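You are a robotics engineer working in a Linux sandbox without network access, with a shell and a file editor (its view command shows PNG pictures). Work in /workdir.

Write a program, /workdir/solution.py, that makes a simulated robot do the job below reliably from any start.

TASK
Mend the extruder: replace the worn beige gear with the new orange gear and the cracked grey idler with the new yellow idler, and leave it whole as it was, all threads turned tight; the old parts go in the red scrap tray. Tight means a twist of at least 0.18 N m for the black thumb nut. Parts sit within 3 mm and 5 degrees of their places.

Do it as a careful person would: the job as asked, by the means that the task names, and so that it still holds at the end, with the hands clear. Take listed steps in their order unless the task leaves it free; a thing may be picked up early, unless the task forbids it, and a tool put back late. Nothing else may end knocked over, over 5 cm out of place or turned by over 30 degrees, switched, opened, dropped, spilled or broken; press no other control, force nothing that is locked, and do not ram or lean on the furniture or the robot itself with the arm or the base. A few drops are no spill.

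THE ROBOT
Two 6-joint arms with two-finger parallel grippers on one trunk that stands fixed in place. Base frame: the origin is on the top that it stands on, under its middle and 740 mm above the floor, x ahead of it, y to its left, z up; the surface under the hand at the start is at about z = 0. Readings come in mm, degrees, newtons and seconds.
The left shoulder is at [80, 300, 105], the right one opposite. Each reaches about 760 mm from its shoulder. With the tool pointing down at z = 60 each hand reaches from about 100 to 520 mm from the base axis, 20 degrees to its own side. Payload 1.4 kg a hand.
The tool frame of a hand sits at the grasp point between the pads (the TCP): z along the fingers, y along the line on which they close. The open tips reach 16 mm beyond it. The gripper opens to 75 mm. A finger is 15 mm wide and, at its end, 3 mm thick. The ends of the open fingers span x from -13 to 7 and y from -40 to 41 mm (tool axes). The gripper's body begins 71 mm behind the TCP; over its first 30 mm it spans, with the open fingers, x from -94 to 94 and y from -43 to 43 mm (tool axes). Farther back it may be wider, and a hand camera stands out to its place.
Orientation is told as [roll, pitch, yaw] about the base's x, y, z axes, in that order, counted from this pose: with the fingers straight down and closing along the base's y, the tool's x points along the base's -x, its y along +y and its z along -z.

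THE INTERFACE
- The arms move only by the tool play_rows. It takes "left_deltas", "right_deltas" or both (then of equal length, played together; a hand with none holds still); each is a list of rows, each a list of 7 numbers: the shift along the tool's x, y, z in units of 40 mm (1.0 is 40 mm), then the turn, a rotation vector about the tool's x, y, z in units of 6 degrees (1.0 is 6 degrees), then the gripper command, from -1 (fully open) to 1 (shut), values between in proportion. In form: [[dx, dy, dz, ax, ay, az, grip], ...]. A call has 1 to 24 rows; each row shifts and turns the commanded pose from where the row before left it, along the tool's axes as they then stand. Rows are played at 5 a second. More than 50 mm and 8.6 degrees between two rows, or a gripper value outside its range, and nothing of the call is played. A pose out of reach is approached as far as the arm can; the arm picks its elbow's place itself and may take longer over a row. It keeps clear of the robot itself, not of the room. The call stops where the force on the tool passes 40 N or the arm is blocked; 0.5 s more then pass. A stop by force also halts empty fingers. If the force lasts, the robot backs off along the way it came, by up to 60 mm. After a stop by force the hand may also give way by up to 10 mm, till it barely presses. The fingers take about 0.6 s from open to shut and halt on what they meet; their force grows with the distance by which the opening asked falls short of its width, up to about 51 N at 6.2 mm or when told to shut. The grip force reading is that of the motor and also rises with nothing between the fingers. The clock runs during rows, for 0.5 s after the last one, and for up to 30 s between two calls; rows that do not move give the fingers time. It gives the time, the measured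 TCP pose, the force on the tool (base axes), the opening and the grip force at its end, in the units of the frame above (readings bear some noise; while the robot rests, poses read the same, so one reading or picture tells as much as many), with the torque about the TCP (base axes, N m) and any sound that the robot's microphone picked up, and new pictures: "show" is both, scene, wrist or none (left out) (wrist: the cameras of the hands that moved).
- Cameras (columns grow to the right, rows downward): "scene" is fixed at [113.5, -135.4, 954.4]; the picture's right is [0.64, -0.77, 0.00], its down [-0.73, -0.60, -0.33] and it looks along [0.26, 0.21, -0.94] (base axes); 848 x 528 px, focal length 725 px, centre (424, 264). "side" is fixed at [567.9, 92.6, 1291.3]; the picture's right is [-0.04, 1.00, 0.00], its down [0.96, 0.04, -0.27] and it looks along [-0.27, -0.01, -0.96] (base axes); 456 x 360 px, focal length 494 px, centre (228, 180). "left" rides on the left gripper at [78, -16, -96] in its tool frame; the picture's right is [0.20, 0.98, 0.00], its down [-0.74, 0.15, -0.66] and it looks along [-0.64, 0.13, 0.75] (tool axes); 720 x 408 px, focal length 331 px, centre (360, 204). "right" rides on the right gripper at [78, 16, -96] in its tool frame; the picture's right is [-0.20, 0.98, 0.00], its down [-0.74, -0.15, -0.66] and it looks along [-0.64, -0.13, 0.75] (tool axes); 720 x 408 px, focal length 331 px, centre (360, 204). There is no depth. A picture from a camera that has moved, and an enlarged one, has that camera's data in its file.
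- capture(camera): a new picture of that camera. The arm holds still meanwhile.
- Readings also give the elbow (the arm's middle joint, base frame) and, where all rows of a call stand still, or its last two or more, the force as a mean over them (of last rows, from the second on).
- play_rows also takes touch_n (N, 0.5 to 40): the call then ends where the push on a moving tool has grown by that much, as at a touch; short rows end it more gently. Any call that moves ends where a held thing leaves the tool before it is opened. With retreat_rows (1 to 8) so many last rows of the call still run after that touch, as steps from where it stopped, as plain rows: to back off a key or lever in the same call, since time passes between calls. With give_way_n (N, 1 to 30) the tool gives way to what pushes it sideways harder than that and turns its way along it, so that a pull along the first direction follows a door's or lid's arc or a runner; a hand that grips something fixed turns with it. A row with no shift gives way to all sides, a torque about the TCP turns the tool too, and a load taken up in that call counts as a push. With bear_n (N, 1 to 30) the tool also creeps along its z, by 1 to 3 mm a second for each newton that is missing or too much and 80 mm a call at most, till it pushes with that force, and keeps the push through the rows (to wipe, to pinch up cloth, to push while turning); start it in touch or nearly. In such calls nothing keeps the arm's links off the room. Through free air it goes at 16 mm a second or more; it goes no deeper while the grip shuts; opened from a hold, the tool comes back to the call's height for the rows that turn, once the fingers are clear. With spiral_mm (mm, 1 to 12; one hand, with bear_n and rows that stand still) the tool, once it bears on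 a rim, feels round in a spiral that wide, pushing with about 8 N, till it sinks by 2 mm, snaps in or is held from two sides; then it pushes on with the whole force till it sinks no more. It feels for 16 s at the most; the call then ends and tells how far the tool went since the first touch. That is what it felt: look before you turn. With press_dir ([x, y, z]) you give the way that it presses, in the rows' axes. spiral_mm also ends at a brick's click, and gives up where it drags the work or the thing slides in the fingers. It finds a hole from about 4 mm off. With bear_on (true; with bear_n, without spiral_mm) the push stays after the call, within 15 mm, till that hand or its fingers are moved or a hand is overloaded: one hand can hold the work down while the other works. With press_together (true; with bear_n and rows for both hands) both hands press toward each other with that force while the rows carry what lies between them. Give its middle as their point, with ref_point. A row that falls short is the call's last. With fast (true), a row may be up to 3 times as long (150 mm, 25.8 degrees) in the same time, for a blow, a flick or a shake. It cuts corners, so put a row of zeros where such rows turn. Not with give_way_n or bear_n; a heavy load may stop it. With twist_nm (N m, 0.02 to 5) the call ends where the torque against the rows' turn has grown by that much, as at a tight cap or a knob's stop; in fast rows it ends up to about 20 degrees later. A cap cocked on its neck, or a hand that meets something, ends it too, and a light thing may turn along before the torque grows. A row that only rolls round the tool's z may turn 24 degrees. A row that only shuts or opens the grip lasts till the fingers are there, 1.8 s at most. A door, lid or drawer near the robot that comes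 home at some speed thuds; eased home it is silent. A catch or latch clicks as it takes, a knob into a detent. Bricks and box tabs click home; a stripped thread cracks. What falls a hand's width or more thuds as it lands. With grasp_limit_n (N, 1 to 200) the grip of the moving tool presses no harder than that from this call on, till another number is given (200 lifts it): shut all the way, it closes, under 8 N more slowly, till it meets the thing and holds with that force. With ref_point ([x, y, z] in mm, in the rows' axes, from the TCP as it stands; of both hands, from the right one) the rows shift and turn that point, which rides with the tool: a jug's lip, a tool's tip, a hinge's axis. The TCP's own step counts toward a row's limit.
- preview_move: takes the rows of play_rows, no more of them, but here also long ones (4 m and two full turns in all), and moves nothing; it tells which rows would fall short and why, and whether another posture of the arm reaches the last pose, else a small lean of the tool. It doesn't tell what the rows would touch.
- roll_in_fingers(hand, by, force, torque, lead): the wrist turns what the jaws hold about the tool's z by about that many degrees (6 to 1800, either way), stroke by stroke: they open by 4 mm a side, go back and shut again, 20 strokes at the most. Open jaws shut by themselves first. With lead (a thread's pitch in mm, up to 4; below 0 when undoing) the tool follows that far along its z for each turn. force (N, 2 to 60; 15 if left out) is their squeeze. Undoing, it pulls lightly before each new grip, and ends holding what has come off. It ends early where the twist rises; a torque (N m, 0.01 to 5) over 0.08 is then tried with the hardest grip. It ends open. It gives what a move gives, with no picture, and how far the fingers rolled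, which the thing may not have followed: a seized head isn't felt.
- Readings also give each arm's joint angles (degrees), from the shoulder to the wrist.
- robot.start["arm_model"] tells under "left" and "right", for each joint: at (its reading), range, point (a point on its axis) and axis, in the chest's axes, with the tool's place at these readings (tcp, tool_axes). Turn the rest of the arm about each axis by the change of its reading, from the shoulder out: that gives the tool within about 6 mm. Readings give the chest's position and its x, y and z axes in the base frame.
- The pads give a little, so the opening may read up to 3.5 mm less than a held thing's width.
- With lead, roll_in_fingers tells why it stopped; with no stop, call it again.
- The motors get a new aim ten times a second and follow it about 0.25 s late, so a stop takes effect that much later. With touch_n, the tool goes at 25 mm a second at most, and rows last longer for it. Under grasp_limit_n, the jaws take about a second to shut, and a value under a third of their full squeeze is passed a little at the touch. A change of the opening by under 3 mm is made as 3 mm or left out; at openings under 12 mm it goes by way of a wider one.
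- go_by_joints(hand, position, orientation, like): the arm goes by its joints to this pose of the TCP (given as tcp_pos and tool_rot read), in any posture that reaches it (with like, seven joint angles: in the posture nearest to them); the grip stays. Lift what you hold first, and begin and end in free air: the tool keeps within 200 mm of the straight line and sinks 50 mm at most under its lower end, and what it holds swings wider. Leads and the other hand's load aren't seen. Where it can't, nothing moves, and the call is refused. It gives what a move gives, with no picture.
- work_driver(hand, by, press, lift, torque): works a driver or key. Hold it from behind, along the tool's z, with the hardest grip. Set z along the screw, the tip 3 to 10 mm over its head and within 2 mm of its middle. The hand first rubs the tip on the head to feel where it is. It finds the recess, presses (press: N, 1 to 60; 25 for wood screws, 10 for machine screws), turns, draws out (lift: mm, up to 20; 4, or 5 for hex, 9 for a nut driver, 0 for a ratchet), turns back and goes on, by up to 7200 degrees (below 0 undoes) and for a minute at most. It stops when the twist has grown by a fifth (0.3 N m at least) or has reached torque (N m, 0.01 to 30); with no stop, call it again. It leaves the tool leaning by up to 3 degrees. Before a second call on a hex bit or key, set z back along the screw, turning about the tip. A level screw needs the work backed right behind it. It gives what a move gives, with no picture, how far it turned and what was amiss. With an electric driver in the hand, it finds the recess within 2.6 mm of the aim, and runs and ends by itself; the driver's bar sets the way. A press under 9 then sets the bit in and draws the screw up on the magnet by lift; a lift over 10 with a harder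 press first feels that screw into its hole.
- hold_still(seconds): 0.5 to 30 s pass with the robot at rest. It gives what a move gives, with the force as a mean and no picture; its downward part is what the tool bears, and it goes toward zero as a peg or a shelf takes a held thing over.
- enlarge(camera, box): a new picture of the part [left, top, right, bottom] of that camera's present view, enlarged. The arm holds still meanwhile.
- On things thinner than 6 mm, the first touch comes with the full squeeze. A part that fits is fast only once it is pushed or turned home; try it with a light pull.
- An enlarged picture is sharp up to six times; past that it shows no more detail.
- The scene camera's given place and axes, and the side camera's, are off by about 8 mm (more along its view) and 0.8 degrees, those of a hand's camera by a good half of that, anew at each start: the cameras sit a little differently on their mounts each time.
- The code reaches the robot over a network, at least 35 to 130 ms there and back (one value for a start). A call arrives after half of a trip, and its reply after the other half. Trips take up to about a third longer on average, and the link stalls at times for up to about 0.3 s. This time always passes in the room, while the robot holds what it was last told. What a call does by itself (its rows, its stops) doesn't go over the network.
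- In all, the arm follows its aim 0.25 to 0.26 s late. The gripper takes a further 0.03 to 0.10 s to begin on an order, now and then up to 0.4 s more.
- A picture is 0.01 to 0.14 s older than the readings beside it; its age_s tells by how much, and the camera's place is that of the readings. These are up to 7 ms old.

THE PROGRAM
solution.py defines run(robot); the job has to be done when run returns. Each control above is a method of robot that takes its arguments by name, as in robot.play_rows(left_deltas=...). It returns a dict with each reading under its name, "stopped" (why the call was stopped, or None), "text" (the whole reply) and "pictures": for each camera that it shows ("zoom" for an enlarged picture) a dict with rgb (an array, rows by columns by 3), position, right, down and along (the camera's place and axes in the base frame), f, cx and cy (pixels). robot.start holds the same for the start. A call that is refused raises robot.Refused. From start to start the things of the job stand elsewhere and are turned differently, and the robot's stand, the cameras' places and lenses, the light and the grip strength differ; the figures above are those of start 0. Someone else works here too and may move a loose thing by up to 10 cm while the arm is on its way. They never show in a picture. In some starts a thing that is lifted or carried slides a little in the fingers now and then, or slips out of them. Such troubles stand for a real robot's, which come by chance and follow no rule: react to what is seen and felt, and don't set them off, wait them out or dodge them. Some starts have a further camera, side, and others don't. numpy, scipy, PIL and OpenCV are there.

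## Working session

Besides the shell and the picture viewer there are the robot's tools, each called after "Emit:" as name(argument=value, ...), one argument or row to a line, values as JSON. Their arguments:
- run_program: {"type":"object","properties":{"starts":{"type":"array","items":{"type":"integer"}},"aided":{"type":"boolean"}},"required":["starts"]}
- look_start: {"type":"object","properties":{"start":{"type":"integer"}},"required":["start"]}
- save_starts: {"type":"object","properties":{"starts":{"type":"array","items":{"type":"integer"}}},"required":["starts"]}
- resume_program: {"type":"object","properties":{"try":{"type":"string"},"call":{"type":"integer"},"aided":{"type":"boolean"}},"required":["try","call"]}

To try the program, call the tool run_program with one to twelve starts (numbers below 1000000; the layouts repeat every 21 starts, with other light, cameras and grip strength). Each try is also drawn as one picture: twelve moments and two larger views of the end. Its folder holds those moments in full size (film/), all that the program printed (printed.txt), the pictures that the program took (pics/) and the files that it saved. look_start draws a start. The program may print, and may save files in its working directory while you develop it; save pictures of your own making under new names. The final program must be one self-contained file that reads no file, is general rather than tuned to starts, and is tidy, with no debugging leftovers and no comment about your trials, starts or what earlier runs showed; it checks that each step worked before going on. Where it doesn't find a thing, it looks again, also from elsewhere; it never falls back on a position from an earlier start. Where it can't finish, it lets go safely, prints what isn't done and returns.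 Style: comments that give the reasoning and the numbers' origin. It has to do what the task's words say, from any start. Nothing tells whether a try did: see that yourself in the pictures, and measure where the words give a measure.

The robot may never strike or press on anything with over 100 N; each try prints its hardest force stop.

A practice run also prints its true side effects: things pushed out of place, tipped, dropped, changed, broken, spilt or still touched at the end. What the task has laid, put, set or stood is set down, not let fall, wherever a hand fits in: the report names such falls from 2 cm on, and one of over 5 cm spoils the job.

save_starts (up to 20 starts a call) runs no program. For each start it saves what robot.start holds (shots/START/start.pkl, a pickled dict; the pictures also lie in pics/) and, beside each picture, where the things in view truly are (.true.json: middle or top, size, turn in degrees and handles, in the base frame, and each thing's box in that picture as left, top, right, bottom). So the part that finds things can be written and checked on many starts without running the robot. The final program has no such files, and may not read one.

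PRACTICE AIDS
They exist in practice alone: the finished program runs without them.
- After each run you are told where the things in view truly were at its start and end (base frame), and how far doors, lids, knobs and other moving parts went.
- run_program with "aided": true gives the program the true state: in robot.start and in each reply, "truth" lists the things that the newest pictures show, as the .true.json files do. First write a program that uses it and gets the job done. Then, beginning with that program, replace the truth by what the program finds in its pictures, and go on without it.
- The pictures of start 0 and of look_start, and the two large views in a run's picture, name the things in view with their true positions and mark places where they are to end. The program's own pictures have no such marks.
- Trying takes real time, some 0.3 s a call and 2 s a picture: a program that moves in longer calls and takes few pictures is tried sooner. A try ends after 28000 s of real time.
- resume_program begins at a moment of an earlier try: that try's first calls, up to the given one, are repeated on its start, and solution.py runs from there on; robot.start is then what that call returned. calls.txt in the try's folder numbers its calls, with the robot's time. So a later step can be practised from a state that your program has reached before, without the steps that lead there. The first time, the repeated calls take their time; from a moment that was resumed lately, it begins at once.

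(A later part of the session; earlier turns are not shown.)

```bash
cd /workdir && cat src/bench.py
```

```text
from arm import *  # DEV


# ------------------------------------------------------------------------------------------------
# What is where on the bench, as the hand's camera finds it
# ------------------------------------------------------------------------------------------------

def grasp(y, tips, yaw, x=0.0):
    """The tool in a part's axes, pointing down, with the fingertips (16 mm past the TCP) at that height."""
    return pose((x, y, tips + 16)) @ spin(yaw) @ pose(R=DOWN)


class Part:
    """seat: its place in the extruder. entry: how far over the seat it meets the stud or the pins.
    grasps: (tool pose, width held, cost). A round part may lie and be held at any yaw."""

    def __init__(self, name, solids, colour, seat=(0, 0, 0), entry=0, grasps=(), is_round=False):
        self.name, self.solids, self.colour, self.shape = name, solids, colour, Shape((solids, (0, 0, 0)))
        self.seat, self.entry, self.grasps, self.is_round = pose(seat), entry, grasps, is_round
        self.radius = np.linalg.norm((self.shape.points - self.shape.middle)[:, :2], axis=1).max()
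        self.turned_over = nudged(np.eye(4), np.r_[0 * X, 180 * Y], solids[0].edges[:, 0, 2].mean() * Z)
        # The tilts at which it can lie, each with the range from which it topples there.
        self.rests = {0: (0, 35), 90: (75, 105), 180: (150, 180)}
        self.stands = 0        # how high over its seat it stands when it has been put on
        self.toothed = None    # a finer shape, for enlarged pictures
        self.pose = None       # where it was last seen lying loose
        self.tumbled = False   # it may not be upright
        self.not_at = []       # where it was looked for in vain
        self.overturned = []   # the poses in which it was laid down other than upright
        self.astray = False    # it is on the extruder, but has to come off again


def gear(name, colour):
    grasps = [(grasp(0, 12.5, -90), 20, 0), (grasp(0, 2.3, -90), 53, 8)]   # by the hub, by the rim
    part = Part(name, gear_solids(colour), colour, (0, 0, 55), 46, grasps, True)
    part.toothed = Shape((toothed_solids(colour), (0, 0, 0)))
    part.rests = {0: (0, 68), 142: (110, 150), 180: (170, 180)}   # at 142 it lies on its hub and its rim
    return part


def idler(name, colour):
    # By its ends the fingers stay clear of the gear's hub, and a push goes evenly onto both pins.
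    grasps = [(grasp(0, 3, -90), 66, 0), (grasp(0, 3, 90), 66, 1)]
    grasps += [(grasp(0, 3, yaw, x), 16, 4) for yaw, x in ((0, 17), (180, -17))]
    return Part(name, idler_solids(colour), colour, (0, 30, 67), 25, grasps)


def cover():
    # By the stem near the holes, by an arm of the bar, or by the stem's end for turning it over.
    grasps = [(grasp(9, 1.5, -90), 28, 0), (grasp(-12, 1.5, 90), 28, 2)]
    grasps += [(grasp(30, 1.5, yaw, x), 20, 12) for yaw, x in ((0, 24), (180, -24))]
    grasps += [(grasp(-46, -1, yaw), 28, 12) for yaw in (-90, 90)]
    part = Part('cover', COVER, TEAL, (0, 0, 80), 21, grasps)
    part.rests = {0: (0, 75), 180: (150, 180)}   # it is too thin to stand on edge
    return part


def thumb_nut():
    part = Part('thumb nut', NUT, BLACK, (0, 0, 88), 13, [(grasp(0, 3, -90), 25.4, 0)], True)
    part.stands, part.rests = THREAD, {0: (0, 60), 90: (80, 105), 180: (150, 180)}
    return part


class Look:
    """Views from one place, with the camera's pose and the hand as it stands in them."""

    def __init__(self, view, q, opening):
        self.views, self.q, self.hand = [view], q.copy(), hand_shape(opening)


class Bench:
    CELL, CORNER, CELLS = 5.0, np.array([-100.0, -350.0]), (180, 240)   # the map of the table
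    PIVOT = np.array([0.0, 0.0, 75.0])   # the extruder's pose matters most round its shaft

    def __init__(self, robot, arm):
        self.robot, self.arm = robot, arm
        picture = robot.start['pictures']['left']
        axes = Rotation.from_matrix(np.array([picture[k] for k in ('right', 'down', 'along')]).T)
        self.mount = inv(tool_reading(robot.start)) @ pose(picture['position'], axes.as_matrix())
        self.mat = 110 * MAT_COLOUR
        self.nut, self.cover = thumb_nut(), cover()
        self.old_gear, self.new_gear = gear('old gear', BEIGE), gear('new gear', ORANGE)
        self.old_idler, self.new_idler = idler('old idler', GREY), idler('new idler', YELLOW)
        self.tray = Part('scrap tray', TRAY, RED)
        self.parts = [self.nut, self.cover, self.old_gear, self.new_gear, self.old_idler, self.new_idler]
        self.old = [self.old_idler, self.old_gear]
        self.whole = [self.new_gear, self.new_idler, self.cover, self.nut]
        self.stack = [self.old_gear, self.old_idler, self.cover, self.nut]   # what sits on the extruder
        self.held, self.in_hand = None, None
        self.fallen = []   # a part that has slipped out of the fingers, once for each try at it that is left
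        self.extruder, self.doubt = None, None
        self.cells = np.dstack([*np.indices(self.CELLS) * self.CELL + self.CORNER[:, None, None], np.zeros(self.CELLS)])
        self.votes, self.paper = np.zeros(self.CELLS), np.zeros(self.CELLS, bool)   # for bare mat; under a leaflet
        self.room = self.leaflets = self.off_mat = None

    # --- taking pictures

    def look(self, close_on=None):
        """A picture, and an enlarged one round the given points of the room."""
        view = View(self.robot.capture(camera='left')['pictures']['left'], self.mat)
        self.mat = view.mat
        look = Look(view, self.arm.q, self.arm.opening)
        if close_on is not None:
            uv = view.project(apply(inv(self.camera(look)), close_on))
            size = view.size * np.clip((1.25 * np.ptp(uv, axis=0) / view.size).max(), 0.33, 0.6)
            corner = np.clip((uv.min(0) + uv.max(0) - size) / 2, 0, view.size - size)
            box = [int(v) for v in (*corner, *(corner + size))]
            look.views.append(View(self.robot.enlarge(camera='left', box=box)['pictures']['zoom'], self.mat))
        keep(self, look)  # DEV
        return look

    def camera(self, look):
        return self.arm.tool_at(look.q) @ self.mount

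    def assembly(self, but=None):
        return Shape((FRAME, (0, 0, 0)), *[(part.solids, part.seat[:3, 3]) for part in self.stack if part is not but])

    def others(self, look, but):
        """What may stand before or behind the thing `but`, in the camera's axes."""
        scene = [(look.hand, inv(self.mount))]
        if self.held and self.held is not but:
            scene.append((self.held.shape, inv(self.mount) @ self.in_hand))
        if but is not None and self.extruder is not None:
            scene.append((self.assembly(but), inv(self.camera(look)) @ self.extruder))
        return scene

    def fit(self, look, part, guess, spread):
        """Fits a part, or with None the extruder. Poses are in the room's axes."""
        shape, camera = part.shape if part else self.assembly(), self.camera(look)
        others = self.others(look, part)
        sights = [(view, shape, others) for view in look.views]
        if part and part.toothed and len(sights) > 1:
            sights[1] = (look.views[1], part.toothed, others)
            fits = [Fit(sights, inv(camera) @ guess @ spin(phase * TOOTH / 4), [*spread[:5], TOOTH / 6])
                    for phase in (0, -1, 1, 2)]
            fit = max(fits, key=lambda f: f.quality)
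        else:
            fit = Fit(sights, inv(camera) @ guess, spread, None if part else self.PIVOT)
        fit.match, fit.area = colour_match(look.views[0], shape, fit.pose, part.colour if part else TEAL, others)
        shown(look, part, shape, fit, others)  # DEV
        fit.pose = camera @ fit.pose
        return fit

    def fit_loose(self, look, part, guess, spread):
        """What has fallen may be upside down. Only its holes or its neck show that, a tenth of its edges."""
        fit = self.fit(look, part, guess, spread)
        if not part.tumbled:
            return fit
        over = self.fit(look, part, fit.pose @ part.turned_over, spread)
        fit = max(fit, self.fit(look, part, over.pose @ part.turned_over, spread), key=lambda f: f.quality)
        return over if over.quality > fit.quality + 0.03 else fit

    # --- calibration

    def calibrate_camera(self):
        """The camera sits up to 9 mm off its told place; the open fingers show where it is."""
        look = self.look()
        fit = Fit([(look.views[0], look.hand, [])], inv(self.mount), [5, 4, 5, 0.25, 0.25, 0.25], self.mount[:3, 3])
        say('mount', nudge_between(inv(self.mount), fit.pose, self.mount[:3, 3]), fit.quality)  # DEV
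        if fit.quality > 0.6:
            self.mount = inv(fit.pose)
        return fit.quality > 0.6

    def learn(self, look, fit):
        """The extruder is screwed down level, so each sight of it tells of the joints' errors (Kalman filter)."""
        seen = inv(self.camera(look)) @ fit.pose
        if self.extruder is None:
            self.extruder = levelled(fit.pose)
            self.extruder[2, 3] = 0
            self.doubt = np.diag(np.array([1, 2, 2, 2, 2, 2, 0.7, 0.7, 40, 40, 2, 0.2, 0.2, 15]) ** 2)

        def expected(x):
            camera = self.arm.tool_at(look.q, self.arm.error + x[:8]) @ self.mount
            return nudge_between(seen, inv(camera) @ nudged(self.extruder, x[8:]), self.PIVOT)

        x = np.zeros(14)
        for _ in range(2):
            miss = expected(x)
            J = np.array([expected(x + 0.01 * e) - miss for e in np.eye(14)]).T * 100
            # Besides the picture's noise there is about 0.25 degrees of play in each joint.
            noise = np.linalg.inv(fit.information + 1e-3 * np.eye(6)) + 0.25 ** 2 * J[:, :6] @ J[:, :6].T
            noise += np.diag([0.7, 0.7, 0.7, 0.3, 0.3, 0.3]) ** 2
            gain = self.doubt @ J.T @ np.linalg.inv(J @ self.doubt @ J.T + noise)
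            x = gain @ (J @ x - miss)
        say('  learn', expected(np.zeros(14)), '->', self.arm.error + x[:8], self.extruder[:3, 3])  # DEV
        self.arm.error += x[:8]
        self.extruder = nudged(self.extruder, x[8:])
        self.doubt = (np.eye(14) - gain @ J) @ self.doubt
        return self.camera(look) @ seen

    def see_extruder(self, look, spread=(3, 3, 3, 0.8, 0.8, 0.8)):
        """The extruder's pose as it shows from here, which is what counts for a move from here."""
        for widen in (1, 3):
            fit = self.fit(look, None, self.extruder, widen * np.array(spread))
            if fit.quality > 0.4 and fit.samples > 80:
                return self.learn(look, fit)
        return None

    def see_seated(self, look, part, extruder):
        """A part's pose on the stud or the pins, which leave it free to stay high; None if it isn't there."""
        fits = [self.fit(look, part, extruder @ raised(part.seat, height), [0.5, 0.5, 2, 1, 1, 0.01 if part.is_round else 1])
                for height in (0, 4, 8)]
        fit = max(fits, key=lambda f: f.quality)
        return fit.pose if fit.quality > 0.45 and (fit.match > 0.5 or part.colour in (GREY, BEIGE)) else None

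    def is_bare(self, look, points):
        """Is all that shows of the table under these points, and 4 mm round them, bare mat?"""
        view, p = look.views[0], np.concatenate([points * [1, 1, 0] + 4 * way for way in (X, Y, -X, -Y)])
        p = apply(inv(self.camera(look)), p)
        p = p[view.holds(view.project(p))]
        p = p[np.isinf(first_hit(self.others(look, None), p / p[:, 2:], 4.0)[0])]
        return (view.colour_at(view.project(p)) != MAT).sum() <= 0.02 * len(p)

    # --- finding things

    def guesses(self, look, part, patches, blob):
        """Poses in which a part (None: the extruder) would make that blob, the likeliest first."""
        view, camera, shape = look.views[0], self.camera(look), part.shape if part else self.assembly()
        corners, tumbled = np.array([blob.min(0), blob.max(0)]), part and part.tumbled

        def at_height(uv, height):
            ray = camera[:3, :3] @ view.rays(uv)
            return camera[:3, 3] + ray * (height - camera[2, 3]) / min(ray[2], -0.05)

        # What has fallen may lie any way up, and on the extruder's deck or on its parts as well.
        tilts = [0 * X]
        if tumbled and part.is_round:
            tilts = [tilt * X for tilt in sorted({30, 60, 90, *part.rests})]
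        elif tumbled:
            tilts += [tilt * axis for tilt in (30, 60, 90) for axis in (X, -X, Y, -Y)]
        floors = [4] + [floor for floor in (55, 80) if tumbled
                        and np.linalg.norm((at_height(blob.mean(0), floor) - self.extruder[:3, 3])[:2]) < 90]
        ranked = []
        for floor, tilt, yaw in product(floors, tilts, range(0, 360, 15)):
            if yaw and part and part.is_round and not tilt.any():
                continue
            T = spin(yaw) @ pose(R=rotvec(tilt)) @ pose(-shape.middle)
            height = floor - apply(T, shape.points)[:, 2].min()
            shift = patches.overlap(shape, inv(camera) @ pose(at_height(blob.mean(0), height)) @ T, corners)[1]
            T = pose(at_height(blob.mean(0) + shift, height)) @ T
            ranked.append((patches.overlap(shape, inv(camera) @ T, corners)[0], T))
        return [(T, corners) for share, T in sorted(ranked, key=lambda r: -r[0])[:16 if tumbled else 4] if share > 0.3]

    def likelihood(self, look, part, T, near):
        """A weight for a match. What has fallen could pass for many a corner of something else, so it counts most
        where it shows whole, lies as it can on a flat top, and covers what was bare mat."""
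        view, seen = look.views[0], inv(self.camera(look)) @ T
        if part is None:   # the leaflet has drawings of the extruder, but only the thing itself has mat round its foot
            around = apply(seen, box(MAT, (-62, 62), (-90, 70), (0, 1)).edges[:, 0])
            return min(0.4 + 2 * (view.colour_at(view.project(around)) == MAT).mean(), 1.0)
        weight = 1.0 if near else 0.8 ** sum(np.linalg.norm((T[:3, 3] - spot)[:2]) < 25 for spot in part.not_at)
        if part.tumbled:
            points = apply(T, part.shape.points)
            weight *= view.holds(view.project(apply(seen, part.shape.points))).mean() ** 2
            leans = min(abs(tilt_of(T) - rest) for rest in part.rests) > 20 or np.ptp(points[:, 2]) > 58
            weight *= (0.75 if leans else 1) * (0.85 + 0.15 * (self.from_map(self.room, points) > 0).mean())
        return weight

    def detect(self, look, part, near=False):
        """The best match for a part (None: the extruder) in the picture, or only near where it was: (score, fit)."""
        view, camera = look.views[0], self.camera(look)
        shape, colour = (part.shape, part.colour) if part else (self.assembly(), TEAL)
        loose = [(other.shape, inv(camera) @ other.pose) for other in self.parts if other is not part and other.pose is not None]
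        patches, size = Patches(view, colour, self.others(look, part) + loose), np.prod(np.ptp(shape.points, axis=0)[:2])
        guesses = [(part.pose, np.zeros((0, 2)))] if near else []
        for blob in patches.blobs():
            ray = camera[:3, :3] @ view.rays(blob.mean(0))
            depth = (shape.middle[2] - camera[2, 3]) / min(ray[2], -0.05)
            middle = camera[:3, 3] + depth * ray
            if (0.15 < len(blob) * (depth / view.f) ** 2 / size < 3 and np.linalg.norm(middle - self.arm.chain.base) < 620
                    and (not near or np.linalg.norm((middle - part.pose[:3, 3])[:2]) < 200)
                    and (not part or self.from_map(self.off_mat, middle) < 120)):   # floor and walls may have any colour
                guesses += self.guesses(look, part, patches, blob)
        found = []
        for T, corners in guesses:
            fit = self.fit(look, part, T, [7, 7, 10, 12, 12, 8] if part else [7, 7, 10, 3, 3, 8])
            seen = inv(camera) @ fit.pose
            in_view = min(1, fit.area * (apply(seen, shape.middle)[2] / view.f) ** 2 / (0.3 * size))
            score = fit.quality * patches.overlap(shape, seen, corners)[0] * in_view
            found.append((score * self.likelihood(look, part, fit.pose, near), fit))
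        return max(found, key=lambda f: f[0], default=(0, None))

    # --- the map

    def laid_flat(self, look):
        """The colour that the picture shows for each cell of the map, or -1."""
        view, p = look.views[0], apply(inv(self.camera(look)), self.cells)
        shows = view.holds(view.project(p)) & (p[..., 2] > 50)
        shows[shows] = np.isinf(first_hit(self.others(look, None), p[shows] / p[shows][:, 2:], 3.0)[0])
        return np.where(shows, view.colour_at(view.project(p)).astype(int), -1)

    def draw_map(self, looks):
        """From a survey: how far each spot is from anything but bare mat, from the leaflets, and outside the mat."""
        def distance(mask):
            return cv2.distanceTransform(mask.astype(np.uint8), cv2.DIST_L2, 5) * self.CELL

        def larger_than(mask, area):
            labels = cv2.connectedComponents(mask.astype(np.uint8))[1]
            return (labels > 0) & (np.bincount(labels.ravel())[labels] * self.CELL ** 2 > area)

        colours = np.array([self.laid_flat(look) for look in looks])
        votes = np.select([colours == MAT, colours >= 0], [1.5, -1]).sum(0)
        self.votes = np.where(votes == 0, self.votes, votes)
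        bare = cv2.medianBlur((self.votes > 0).astype(np.uint8), 3)
        for colour in colours:
            # Paper is a pale patch that, with its drawings filled in, is larger than any pale thing that lies flat.
            pale = closed(larger_than(closed(np.isin(colour, (WHITE, BEIGE)), 3), 5000), 25)
            pale &= ~np.isin(colour, (MAT, WOOD, RED)) & (bare == 0)
            self.paper |= larger_than(opened(closed(pale, 3), 7), 35000)
        self.room = distance(bare)
        self.off_mat = distance(cv2.fillConvexPoly(0 * bare, cv2.convexHull(cv2.findNonZero(bare)), 1) == 0)
        self.leaflets = distance(~self.paper) - distance(self.paper)

    def from_map(self, table, points):
        cells = np.clip(np.round((points[..., :2] - self.CORNER) / self.CELL).astype(int), 0, np.array(self.CELLS) - 1)
        return table[cells[..., 0], cells[..., 1]]
```

```bash
cd /workdir && sed -n 1,350p src/job.py
```

```text
from bench import *  # DEV


# ------------------------------------------------------------------------------------------------
# Handling: finding, taking, laying down and fitting one part
# ------------------------------------------------------------------------------------------------

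# Joints 2 to 6 for looking round, with the camera 320 mm up; the others show what the first hides.
SURVEYS = [(-20, 100, 85, 105, -60), (-10, 90, 85, 105, -75), (-30, 110, 85, 105, -60)]
HOVER = 25.0   # over a grasp, the fingertips are then at least 12 mm above the part
SLACK = 16.0   # the fingers open this much wider than the part


class Handler:
    def __init__(self, robot):
        self.robot, self.arm = robot, Arm(robot)
        self.bench = Bench(robot, self.arm)
        self.surveys = 0
        self.failed = []   # poses of the tool that led to trouble, so that the next try is made another way

    # --- choosing poses

    def clearance(self, T, opening, but):
        """The least gap between the hand at T and what stands on the bench, other than the part `but`."""
        bench = self.bench
        shape = whole_hand(opening)
        hand = apply(T, shape.points[::5])
        # The leaflets lean back by 27 degrees; 20 are counted on.
        gaps = [bench.from_map(bench.leaflets, hand - np.outer(hand[:, 2], 0.36 * X)) - 5,
                np.linalg.norm(hand[:, :2], axis=1) - np.interp(hand[:, 2], (50, 120), (60, 35)),   # the robot's mast
                np.linalg.norm((hand - self.arm.chain.base)[:, :2], axis=1) - 50]                   # the arm's foot
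        things = [(bench.assembly(but), bench.extruder), (TRAY_WALLS, bench.tray.pose)]
        things += [(part.shape, part.pose) for part in bench.parts if part is not but]
        for thing, at in things:
            if at is not None and np.linalg.norm((at - T)[:2, 3]) < 260:
                gaps += [thing.distance(apply(inv(at), hand)), shape.distance(apply(inv(T) @ at, thing.points[::2]))]
        return min(gap.min() for gap in gaps)

    def strain(self, T, opening, but=None):
        """A cost for being near the joints' limits or near other things; inf where it can't be done."""
        arm = self.arm
        margin = min(arm.chain.margin(arm.joints_for(raised(T, h))) for h in (0, np.clip(125 - T[2, 3], 0, HOVER)))
        if margin < 2:
            return np.inf
        gap = self.clearance(T, opening, but)
        return np.inf if gap < -3 else max(0, 8 - margin) + max(0, 12 - gap) * 0.7

    def cheapest(self, options, but=None, low=True):
        """Of options (cost, tool pose, opening, ...), the one of least cost and strain, or None.
        Only a low hand can meet the robot's body."""
        best, least = None, np.inf
        for option in sorted(options, key=lambda o: o[0]):
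            if option[0] >= least:
                break
            total = option[0] + self.strain(option[1], option[2], but)
            total += 5 * sum(np.abs(nudge_between(T, option[1])).max() < 20 for T in self.failed)
            if total < least and low:
                total += self.arm.nearness_to_body(option[1])
            if total < least:
                best, least = option, total
        return best

    def seat_for(self, part, in_hand, width):
        """The pose in the extruder in which the arm can seat a part held like this, or None."""
        # The tool may lean by 20 degrees, and it must push near the holes.
        if tilt_of(in_hand) < 160 or np.linalg.norm(apply(inv(in_hand), 16 * Z)[:2]) > 42:
            return None
        # A round part may be turned, a gear by whole teeth.
        seats = [part.seat @ spin(k * TOOTH) for k in ((0, 8, -8, 17) if part.is_round else (0,))]
        choice = self.cheapest([(4 * k, self.bench.extruder @ seat @ inv(in_hand), round(width + SLACK), seat)
                                for k, seat in enumerate(seats)], part, low=False)
        return choice and choice[3]

    def over_stud(self, tips, wrist):
        """The tool on the stud's axis, with the fingertips at that height and the last joint near that angle."""
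        extruder = self.bench.extruder
        return extruder @ grasp(0, tips, self.arm.chain.bearing(extruder[:3, 3]) + wrist - yaw_of(extruder))

    # --- finding things

    def look_from(self, T):
        arm = self.arm
        arm.travel(T)
        if not arm.holding and arm.opening < OPEN - 3:
            arm.set_opening(OPEN)
        arm.settle(T)

    def survey(self):
        arm, posture = self.arm, SURVEYS[self.surveys % len(SURVEYS)]
        self.surveys += 1
        arm.swing(np.array([arm.aim[0], *posture]))
        if not arm.holding:
            arm.set_opening(3)   # shut, the fingers hide least
        looks = []
        for bearing in np.linspace(-75, 75, 6) * (1 if arm.aim[0] < 0 else -1):
            arm.play([np.array([bearing, *posture])], rest=2)
            looks.append(self.bench.look())
        return looks

    def best_sight(self, looks, part):
        QUIET[0] = True  # DEV
        score, look, fit = max(((s, look, fit) for look in looks for s, fit in [self.bench.detect(look, part)]),
                               key=lambda found: found[0])
        QUIET[0] = False  # DEV
        say('sight', part and part.name, score, fit and fit.pose[:3, 3], fit and np.r_[yaw_of(fit.pose), tilt_of(fit.pose)])  # DEV
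        return (look, fit) if score > 0.4 else (None, None)

    def take_stock(self):
        """Finds the extruder, the tray and the spares, and calibrates the camera and the arm."""
        arm = self.arm
        bench = self.bench = Bench(self.robot, arm)
        arm.error[:] = 0
        arm.play([np.array([0, 0, 85, 84, 90, 0])])   # back from the leaflet, which may stand close
        arm.set_opening(OPEN)
        for bearing in (0, -30, 30):
            arm.play([np.array([bearing, *SURVEYS[0]])], rest=2)
            if bench.calibrate_camera():
                break
        looks = []
        for _ in SURVEYS:
            looks += self.survey()
            look, fit = self.best_sight(looks, None)
            if fit:
                break
        else:
            raise Trouble('the extruder was not found')
        bench.learn(look, fit)
        for other in looks:
            if other is not look:
                bench.see_extruder(other, (8, 8, 8, 2, 2, 2))
        bench.draw_map(looks)
        # Near sights with the wrist turned different ways tell the joints' errors apart.
        sights = 0
        for wrist in (80, 0, -80):
            T = self.over_stud(115, wrist)
            if self.strain(T, OPEN) < np.inf:
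                self.look_from(T)
                sights += bench.see_extruder(bench.look(), (8, 8, 8, 2, 2, 2)) is not None
        if not sights:
            raise Trouble('what looked like the extruder does not from near by')
        bench.draw_map(looks)
        for part in (bench.tray, bench.new_gear, bench.new_idler):
            fit = self.best_sight(looks, part)[1]
            part.pose = fit and fit.pose

    def look_down_on(self, spot, turn):
        """A look from over a spot of the table, or from beside it, with all that is held well above everything.
        The wrist turns by about that much for it."""
        arm, options = self.arm, []
        inward = unit(self.bench.extruder[:3, 3] - spot)
        for yaw, aside in product(range(0, 360, 30), (0, 50, 90)):
            with suppress(Trouble):
                q = arm.reach(pose((spot + aside * inward) * [1, 1, 0]) @ grasp(0, 130 if arm.holding else 118, yaw))
                q[3] = min(q[3], arm.chain.high[3] - 4)
                options.append((abs(abs(q[5] - arm.aim[5]) - turn) / 90 + aside / 6, arm.tool_at(q), OPEN))
        choice = self.cheapest(options)
        if choice is None:
            return None
        self.look_from(choice[1])
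        return self.bench.look()

    def find_near(self, part):
        """Looks where a loose thing is thought to be, if need be again and from the other side."""
        bench = self.bench
        for turn in (0, 180):
            look = self.look_down_on(apply(part.pose, part.shape.middle), turn)
            score, fit = bench.detect(look, part, near=True) if look else (0, None)
            say('down on', part.name, score, fit and fit.pose[:3, 3], fit and np.r_[yaw_of(fit.pose), tilt_of(fit.pose)])  # DEV
            if score > 0.4:
                if part.tumbled:
                    fit = bench.fit_loose(bench.look(apply(fit.pose, part.shape.points)), part, fit.pose, [3, 3, 4, 5, 5, 3])
                    say('down on, closer', fit.quality, fit.pose[:3, 3], tilt_of(fit.pose))  # DEV
                part.pose = lying_flat(fit.pose, 7)
                return True
        part.not_at.append(part.pose[:3, 3])
        part.pose = None
        return False

    def find(self, part):
        """A loose thing may have been moved since it was seen; if it isn't near, the bench is searched."""
        for searches_left in range(len(SURVEYS), -1, -1):
            if part.pose is not None and self.find_near(part):
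                return
            if searches_left:
                fit = self.best_sight(self.survey(), part)[1]
                part.pose = fit and fit.pose
        raise Trouble(f'the {part.name} was not found')

    def inspect(self, part):
        """A close look at a part's seat: the extruder's pose, and the part's (None if it isn't there)."""
        bench = self.bench
        look = bench.look(apply(bench.extruder @ part.seat, part.shape.points))
        extruder = bench.see_extruder(look)
        if extruder is None:
            raise Trouble('the extruder does not look as it should')
        found = bench.see_seated(look, part, extruder)
        say('  seated', part.name, found is not None and nudge_between(extruder @ part.seat, found))  # DEV
        return extruder, found

    # --- taking a part

    def hover_over_seated(self, part):
        """Over a part on the extruder. Gives the tool's pose for the grasp, the grasp and its width."""
        arm, bench = self.arm, self.bench
        seat = bench.extruder @ part.seat
        choice = self.cheapest([(3 * cost, seat @ G, width + SLACK, G, width) for G, width, cost in part.grasps], part, low=False)
        if choice is None:
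            raise Trouble(f'the {part.name} is out of reach')
        _, T, _, G, width = choice
        arm.travel(raised(T, HOVER))
        arm.set_opening(width + SLACK)
        arm.settle_within(raised(T, HOVER), 2.5)
        extruder, found = self.inspect(part)
        if found is None:
            bench.stack.remove(part)
            raise Trouble(f'the {part.name} is not on its seat')
        if part is bench.old_gear:   # turned like this one, the new gear will mesh with the pinion
            bench.new_gear.seat = part.seat @ spin(yaw_of(inv(extruder @ part.seat) @ found))
        return raised(extruder @ part.seat @ G, max((found - extruder @ part.seat)[2, 3], 0)), G, width

    def grasps_of(self, part):
        """Options for grasping a loose part as it lies, with the tool tipped about the line on which the fingers close."""
        floor = apply(part.pose, part.shape.points)[:, 2].min()
        for (upright, width, cost), lean in product(part.grasps, np.arange(-180, 180, 7.5)):
            G, hand = nudged(upright, lean * np.eye(6)[4], 12 * Z), whole_hand(width + SLACK).points
            poses = [part.pose @ spin(yaw) for yaw in (range(0, 360, 15) if part.is_round else (0,))]
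            poses = [at for at in poses if tilt_of(at @ G) > 130]
            if not poses:
                continue
            # The fingers stop up to 4 mm short, so as to keep over the part's own flange and over the table.
            G = G @ pose(min(part.shape.distance(apply(G, hand)).min() - 1.2, 0) * Z)
            if part.shape.distance(apply(G, hand)).min() < 0.5:
                continue
            # A grasp that doesn't do for the seat costs a detour: the part is laid down and taken anew.
            if part in self.bench.whole:
                cost += abs(lean) / 3
                if self.seat_for(part, inv(G), width) is None:
                    cost += 5 + min((rest for rest, *_ in self.ways_to_lie(part, inv(G), width)), default=180) / 2
            for at in poses:
                short = max(floor + 1.2 - apply(at @ G, hand)[:, 2].min(), 0)
                T = at @ G @ pose(short / (at @ G)[2, 2] * Z)
                away = abs(yaw_of(T @ inv(self.arm.tool)))
                if short < 4:
                    yield (cost + (180 - tilt_of(T)) / 6 + short / 2 + part.is_round * away / 90,
                           T, width + SLACK, inv(at) @ T, width)

    def hover_over_loose(self, part):
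        """Over a loose part, once a close look has shown it where the hand expects it."""
        arm, bench = self.arm, self.bench
        self.find(part)
        back, failed, planned_for = pose((0, 0, -HOVER)), self.failed, None
        for slack in (3, 3, 3, 4, 5, 6):
            if planned_for is None or np.abs(nudge_between(planned_for, part.pose)).max() > 10:
                self.failed = failed
                choice = self.cheapest(self.grasps_of(part), part)
                if choice is None:
                    raise Trouble(f'there is no room to grasp the {part.name}')
                _, T, _, G, width = choice
                say('grasp', part.name, choice[0], G[:3, 3], 'lean', 180 - tilt_of(G), 'tool', 180 - tilt_of(T))  # DEV
                self.failed = failed + [T]             # it counts as failed until the part is in hand
                part.pose = planned_for = T @ inv(G)   # a round part's yaw is taken to suit the grasp
                arm.travel(T @ back)
                arm.set_opening(width + SLACK)
            arm.settle_within(part.pose @ G @ back, 1.5, 3)
            look = bench.look(apply(part.pose, part.shape.points))
            fit = bench.fit_loose(look, part, part.pose, [4, 4, 4, 4, 4, 0.01 if part.is_round else 4])
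            if fit.quality < 0.45 or fit.match < 0.6:
                part.not_at.append(part.pose[:3, 3])
                break
            part.pose, before = lying_flat(fit.pose, 5), part.pose
            if np.abs(nudge_between(before @ G, part.pose @ G)).max() < slack:
                return part.pose @ G, G, width
        raise Trouble(f'the {part.name} is not where it was')

    def take(self, part):
        arm = self.arm
        seated = part in self.bench.stack
        T, G, width = self.hover_over_seated(part) if seated else self.hover_over_loose(part)
        arm.settle(T @ pose((0, 0, -HOVER)), onward=HOVER * T[:3, 2])
        short = -nudge_between(T, arm.tool)[2]
        if short > 9:
            arm.play([arm.q])
            raise Trouble(f'the fingers do not get down to the {part.name}')
        if short > 1.5:
            arm.shift(min(short, 5) * T[:3, 2])
        say('  grasp miss', short, nudge_between(T, arm.tool))  # DEV
        arm.set_opening(0)
        say('  width', arm.opening)  # DEV
        if not width - 5 < arm.opening < width + (7 if part.tumbled else 3):
            raise Trouble(f'the fingers did not close on the {part.name}')
        self.failed.clear()
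        self.lift(part, G)

    def lift(self, part, G):
        arm, bench = self.arm, self.bench
        arm.holding, bench.held, bench.in_hand, bench.fallen = True, part, inv(G), []
        if part in bench.stack:
            bench.stack.remove(part)
            part.pose = bench.extruder @ part.seat
            arm.shift((part.entry + 8) * Z, 3)
        else:
            arm.shift(25 * Z)
        arm.rise()
        part.pose = None
        self.check_hold(self.look_at_held())

    def look_at_held(self):
        return self.bench.look(apply(self.arm.tool @ self.bench.in_hand, self.bench.held.shape.points))

    def check_hold(self, look):
        """How the part sits in the fingers. They centre and square it, but it can slide and swivel between them."""
        bench, part = self.bench, self.bench.held
        across = np.abs(bench.in_hand[1, :3])
        tool, best = self.arm.tool_at(look.q), None
        for slide, widen in ((0, 1), (6, 1), (12, 1), (0, 2.5), (8, 2.5)):
            spread = np.r_[widen * (4 - 3.2 * across), widen * (1.2 + 5 * across)]
            spread[5] *= 0.001 if part.is_round else 1
            fit = bench.fit_loose(look, part, raised(tool @ bench.in_hand, -slide), spread)
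            best = fit if best is None or fit.quality > best.quality else best
            if best.quality > 0.58:
                break
        if best.quality > 0.4:
            bench.in_hand = inv(tool) @ best.pose
        say('  in hand', part.name, best.quality, bench.in_hand[:3, 3], turn_of(bench.in_hand @ part.grasps[0][0]))  # DEV
        return best.quality > 0.4

    # --- laying a part down

    def let_go(self):
        arm = self.arm
        arm.holding, self.bench.held = False, None
        arm.set_opening(arm.opening + SLACK)
        arm.shift(-HOVER * arm.tool[:3, 2])

    def set_down(self, T):
        """Lowers the held part till it stands, with the tool near T, and lets go."""
        arm, bench, part = self.arm, self.bench, self.bench.held
        arm.travel(raised(T, 8))
        arm.settle(raised(T, 8), onward=-10 * Z)
        for _ in range(4):
            # Friction alone keeps the tool up to 5 mm over its aim; more shows that the part stands.
            behind = (arm.tool - arm.tool_at(arm.aim - arm.lag))[2, 3]
            say('  set down', behind, arm.tool[2, 3] - T[2, 3])  # DEV
            if behind > 5.5:
                break
            arm.shift(-4 * Z, 2)
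        arm.shift(max(behind - 2, 0) * Z)
        part.pose, part.tumbled = lying_flat(arm.tool @ bench.in_hand, 40), tilt_of(T @ bench.in_hand) > 5
        self.let_go()
```

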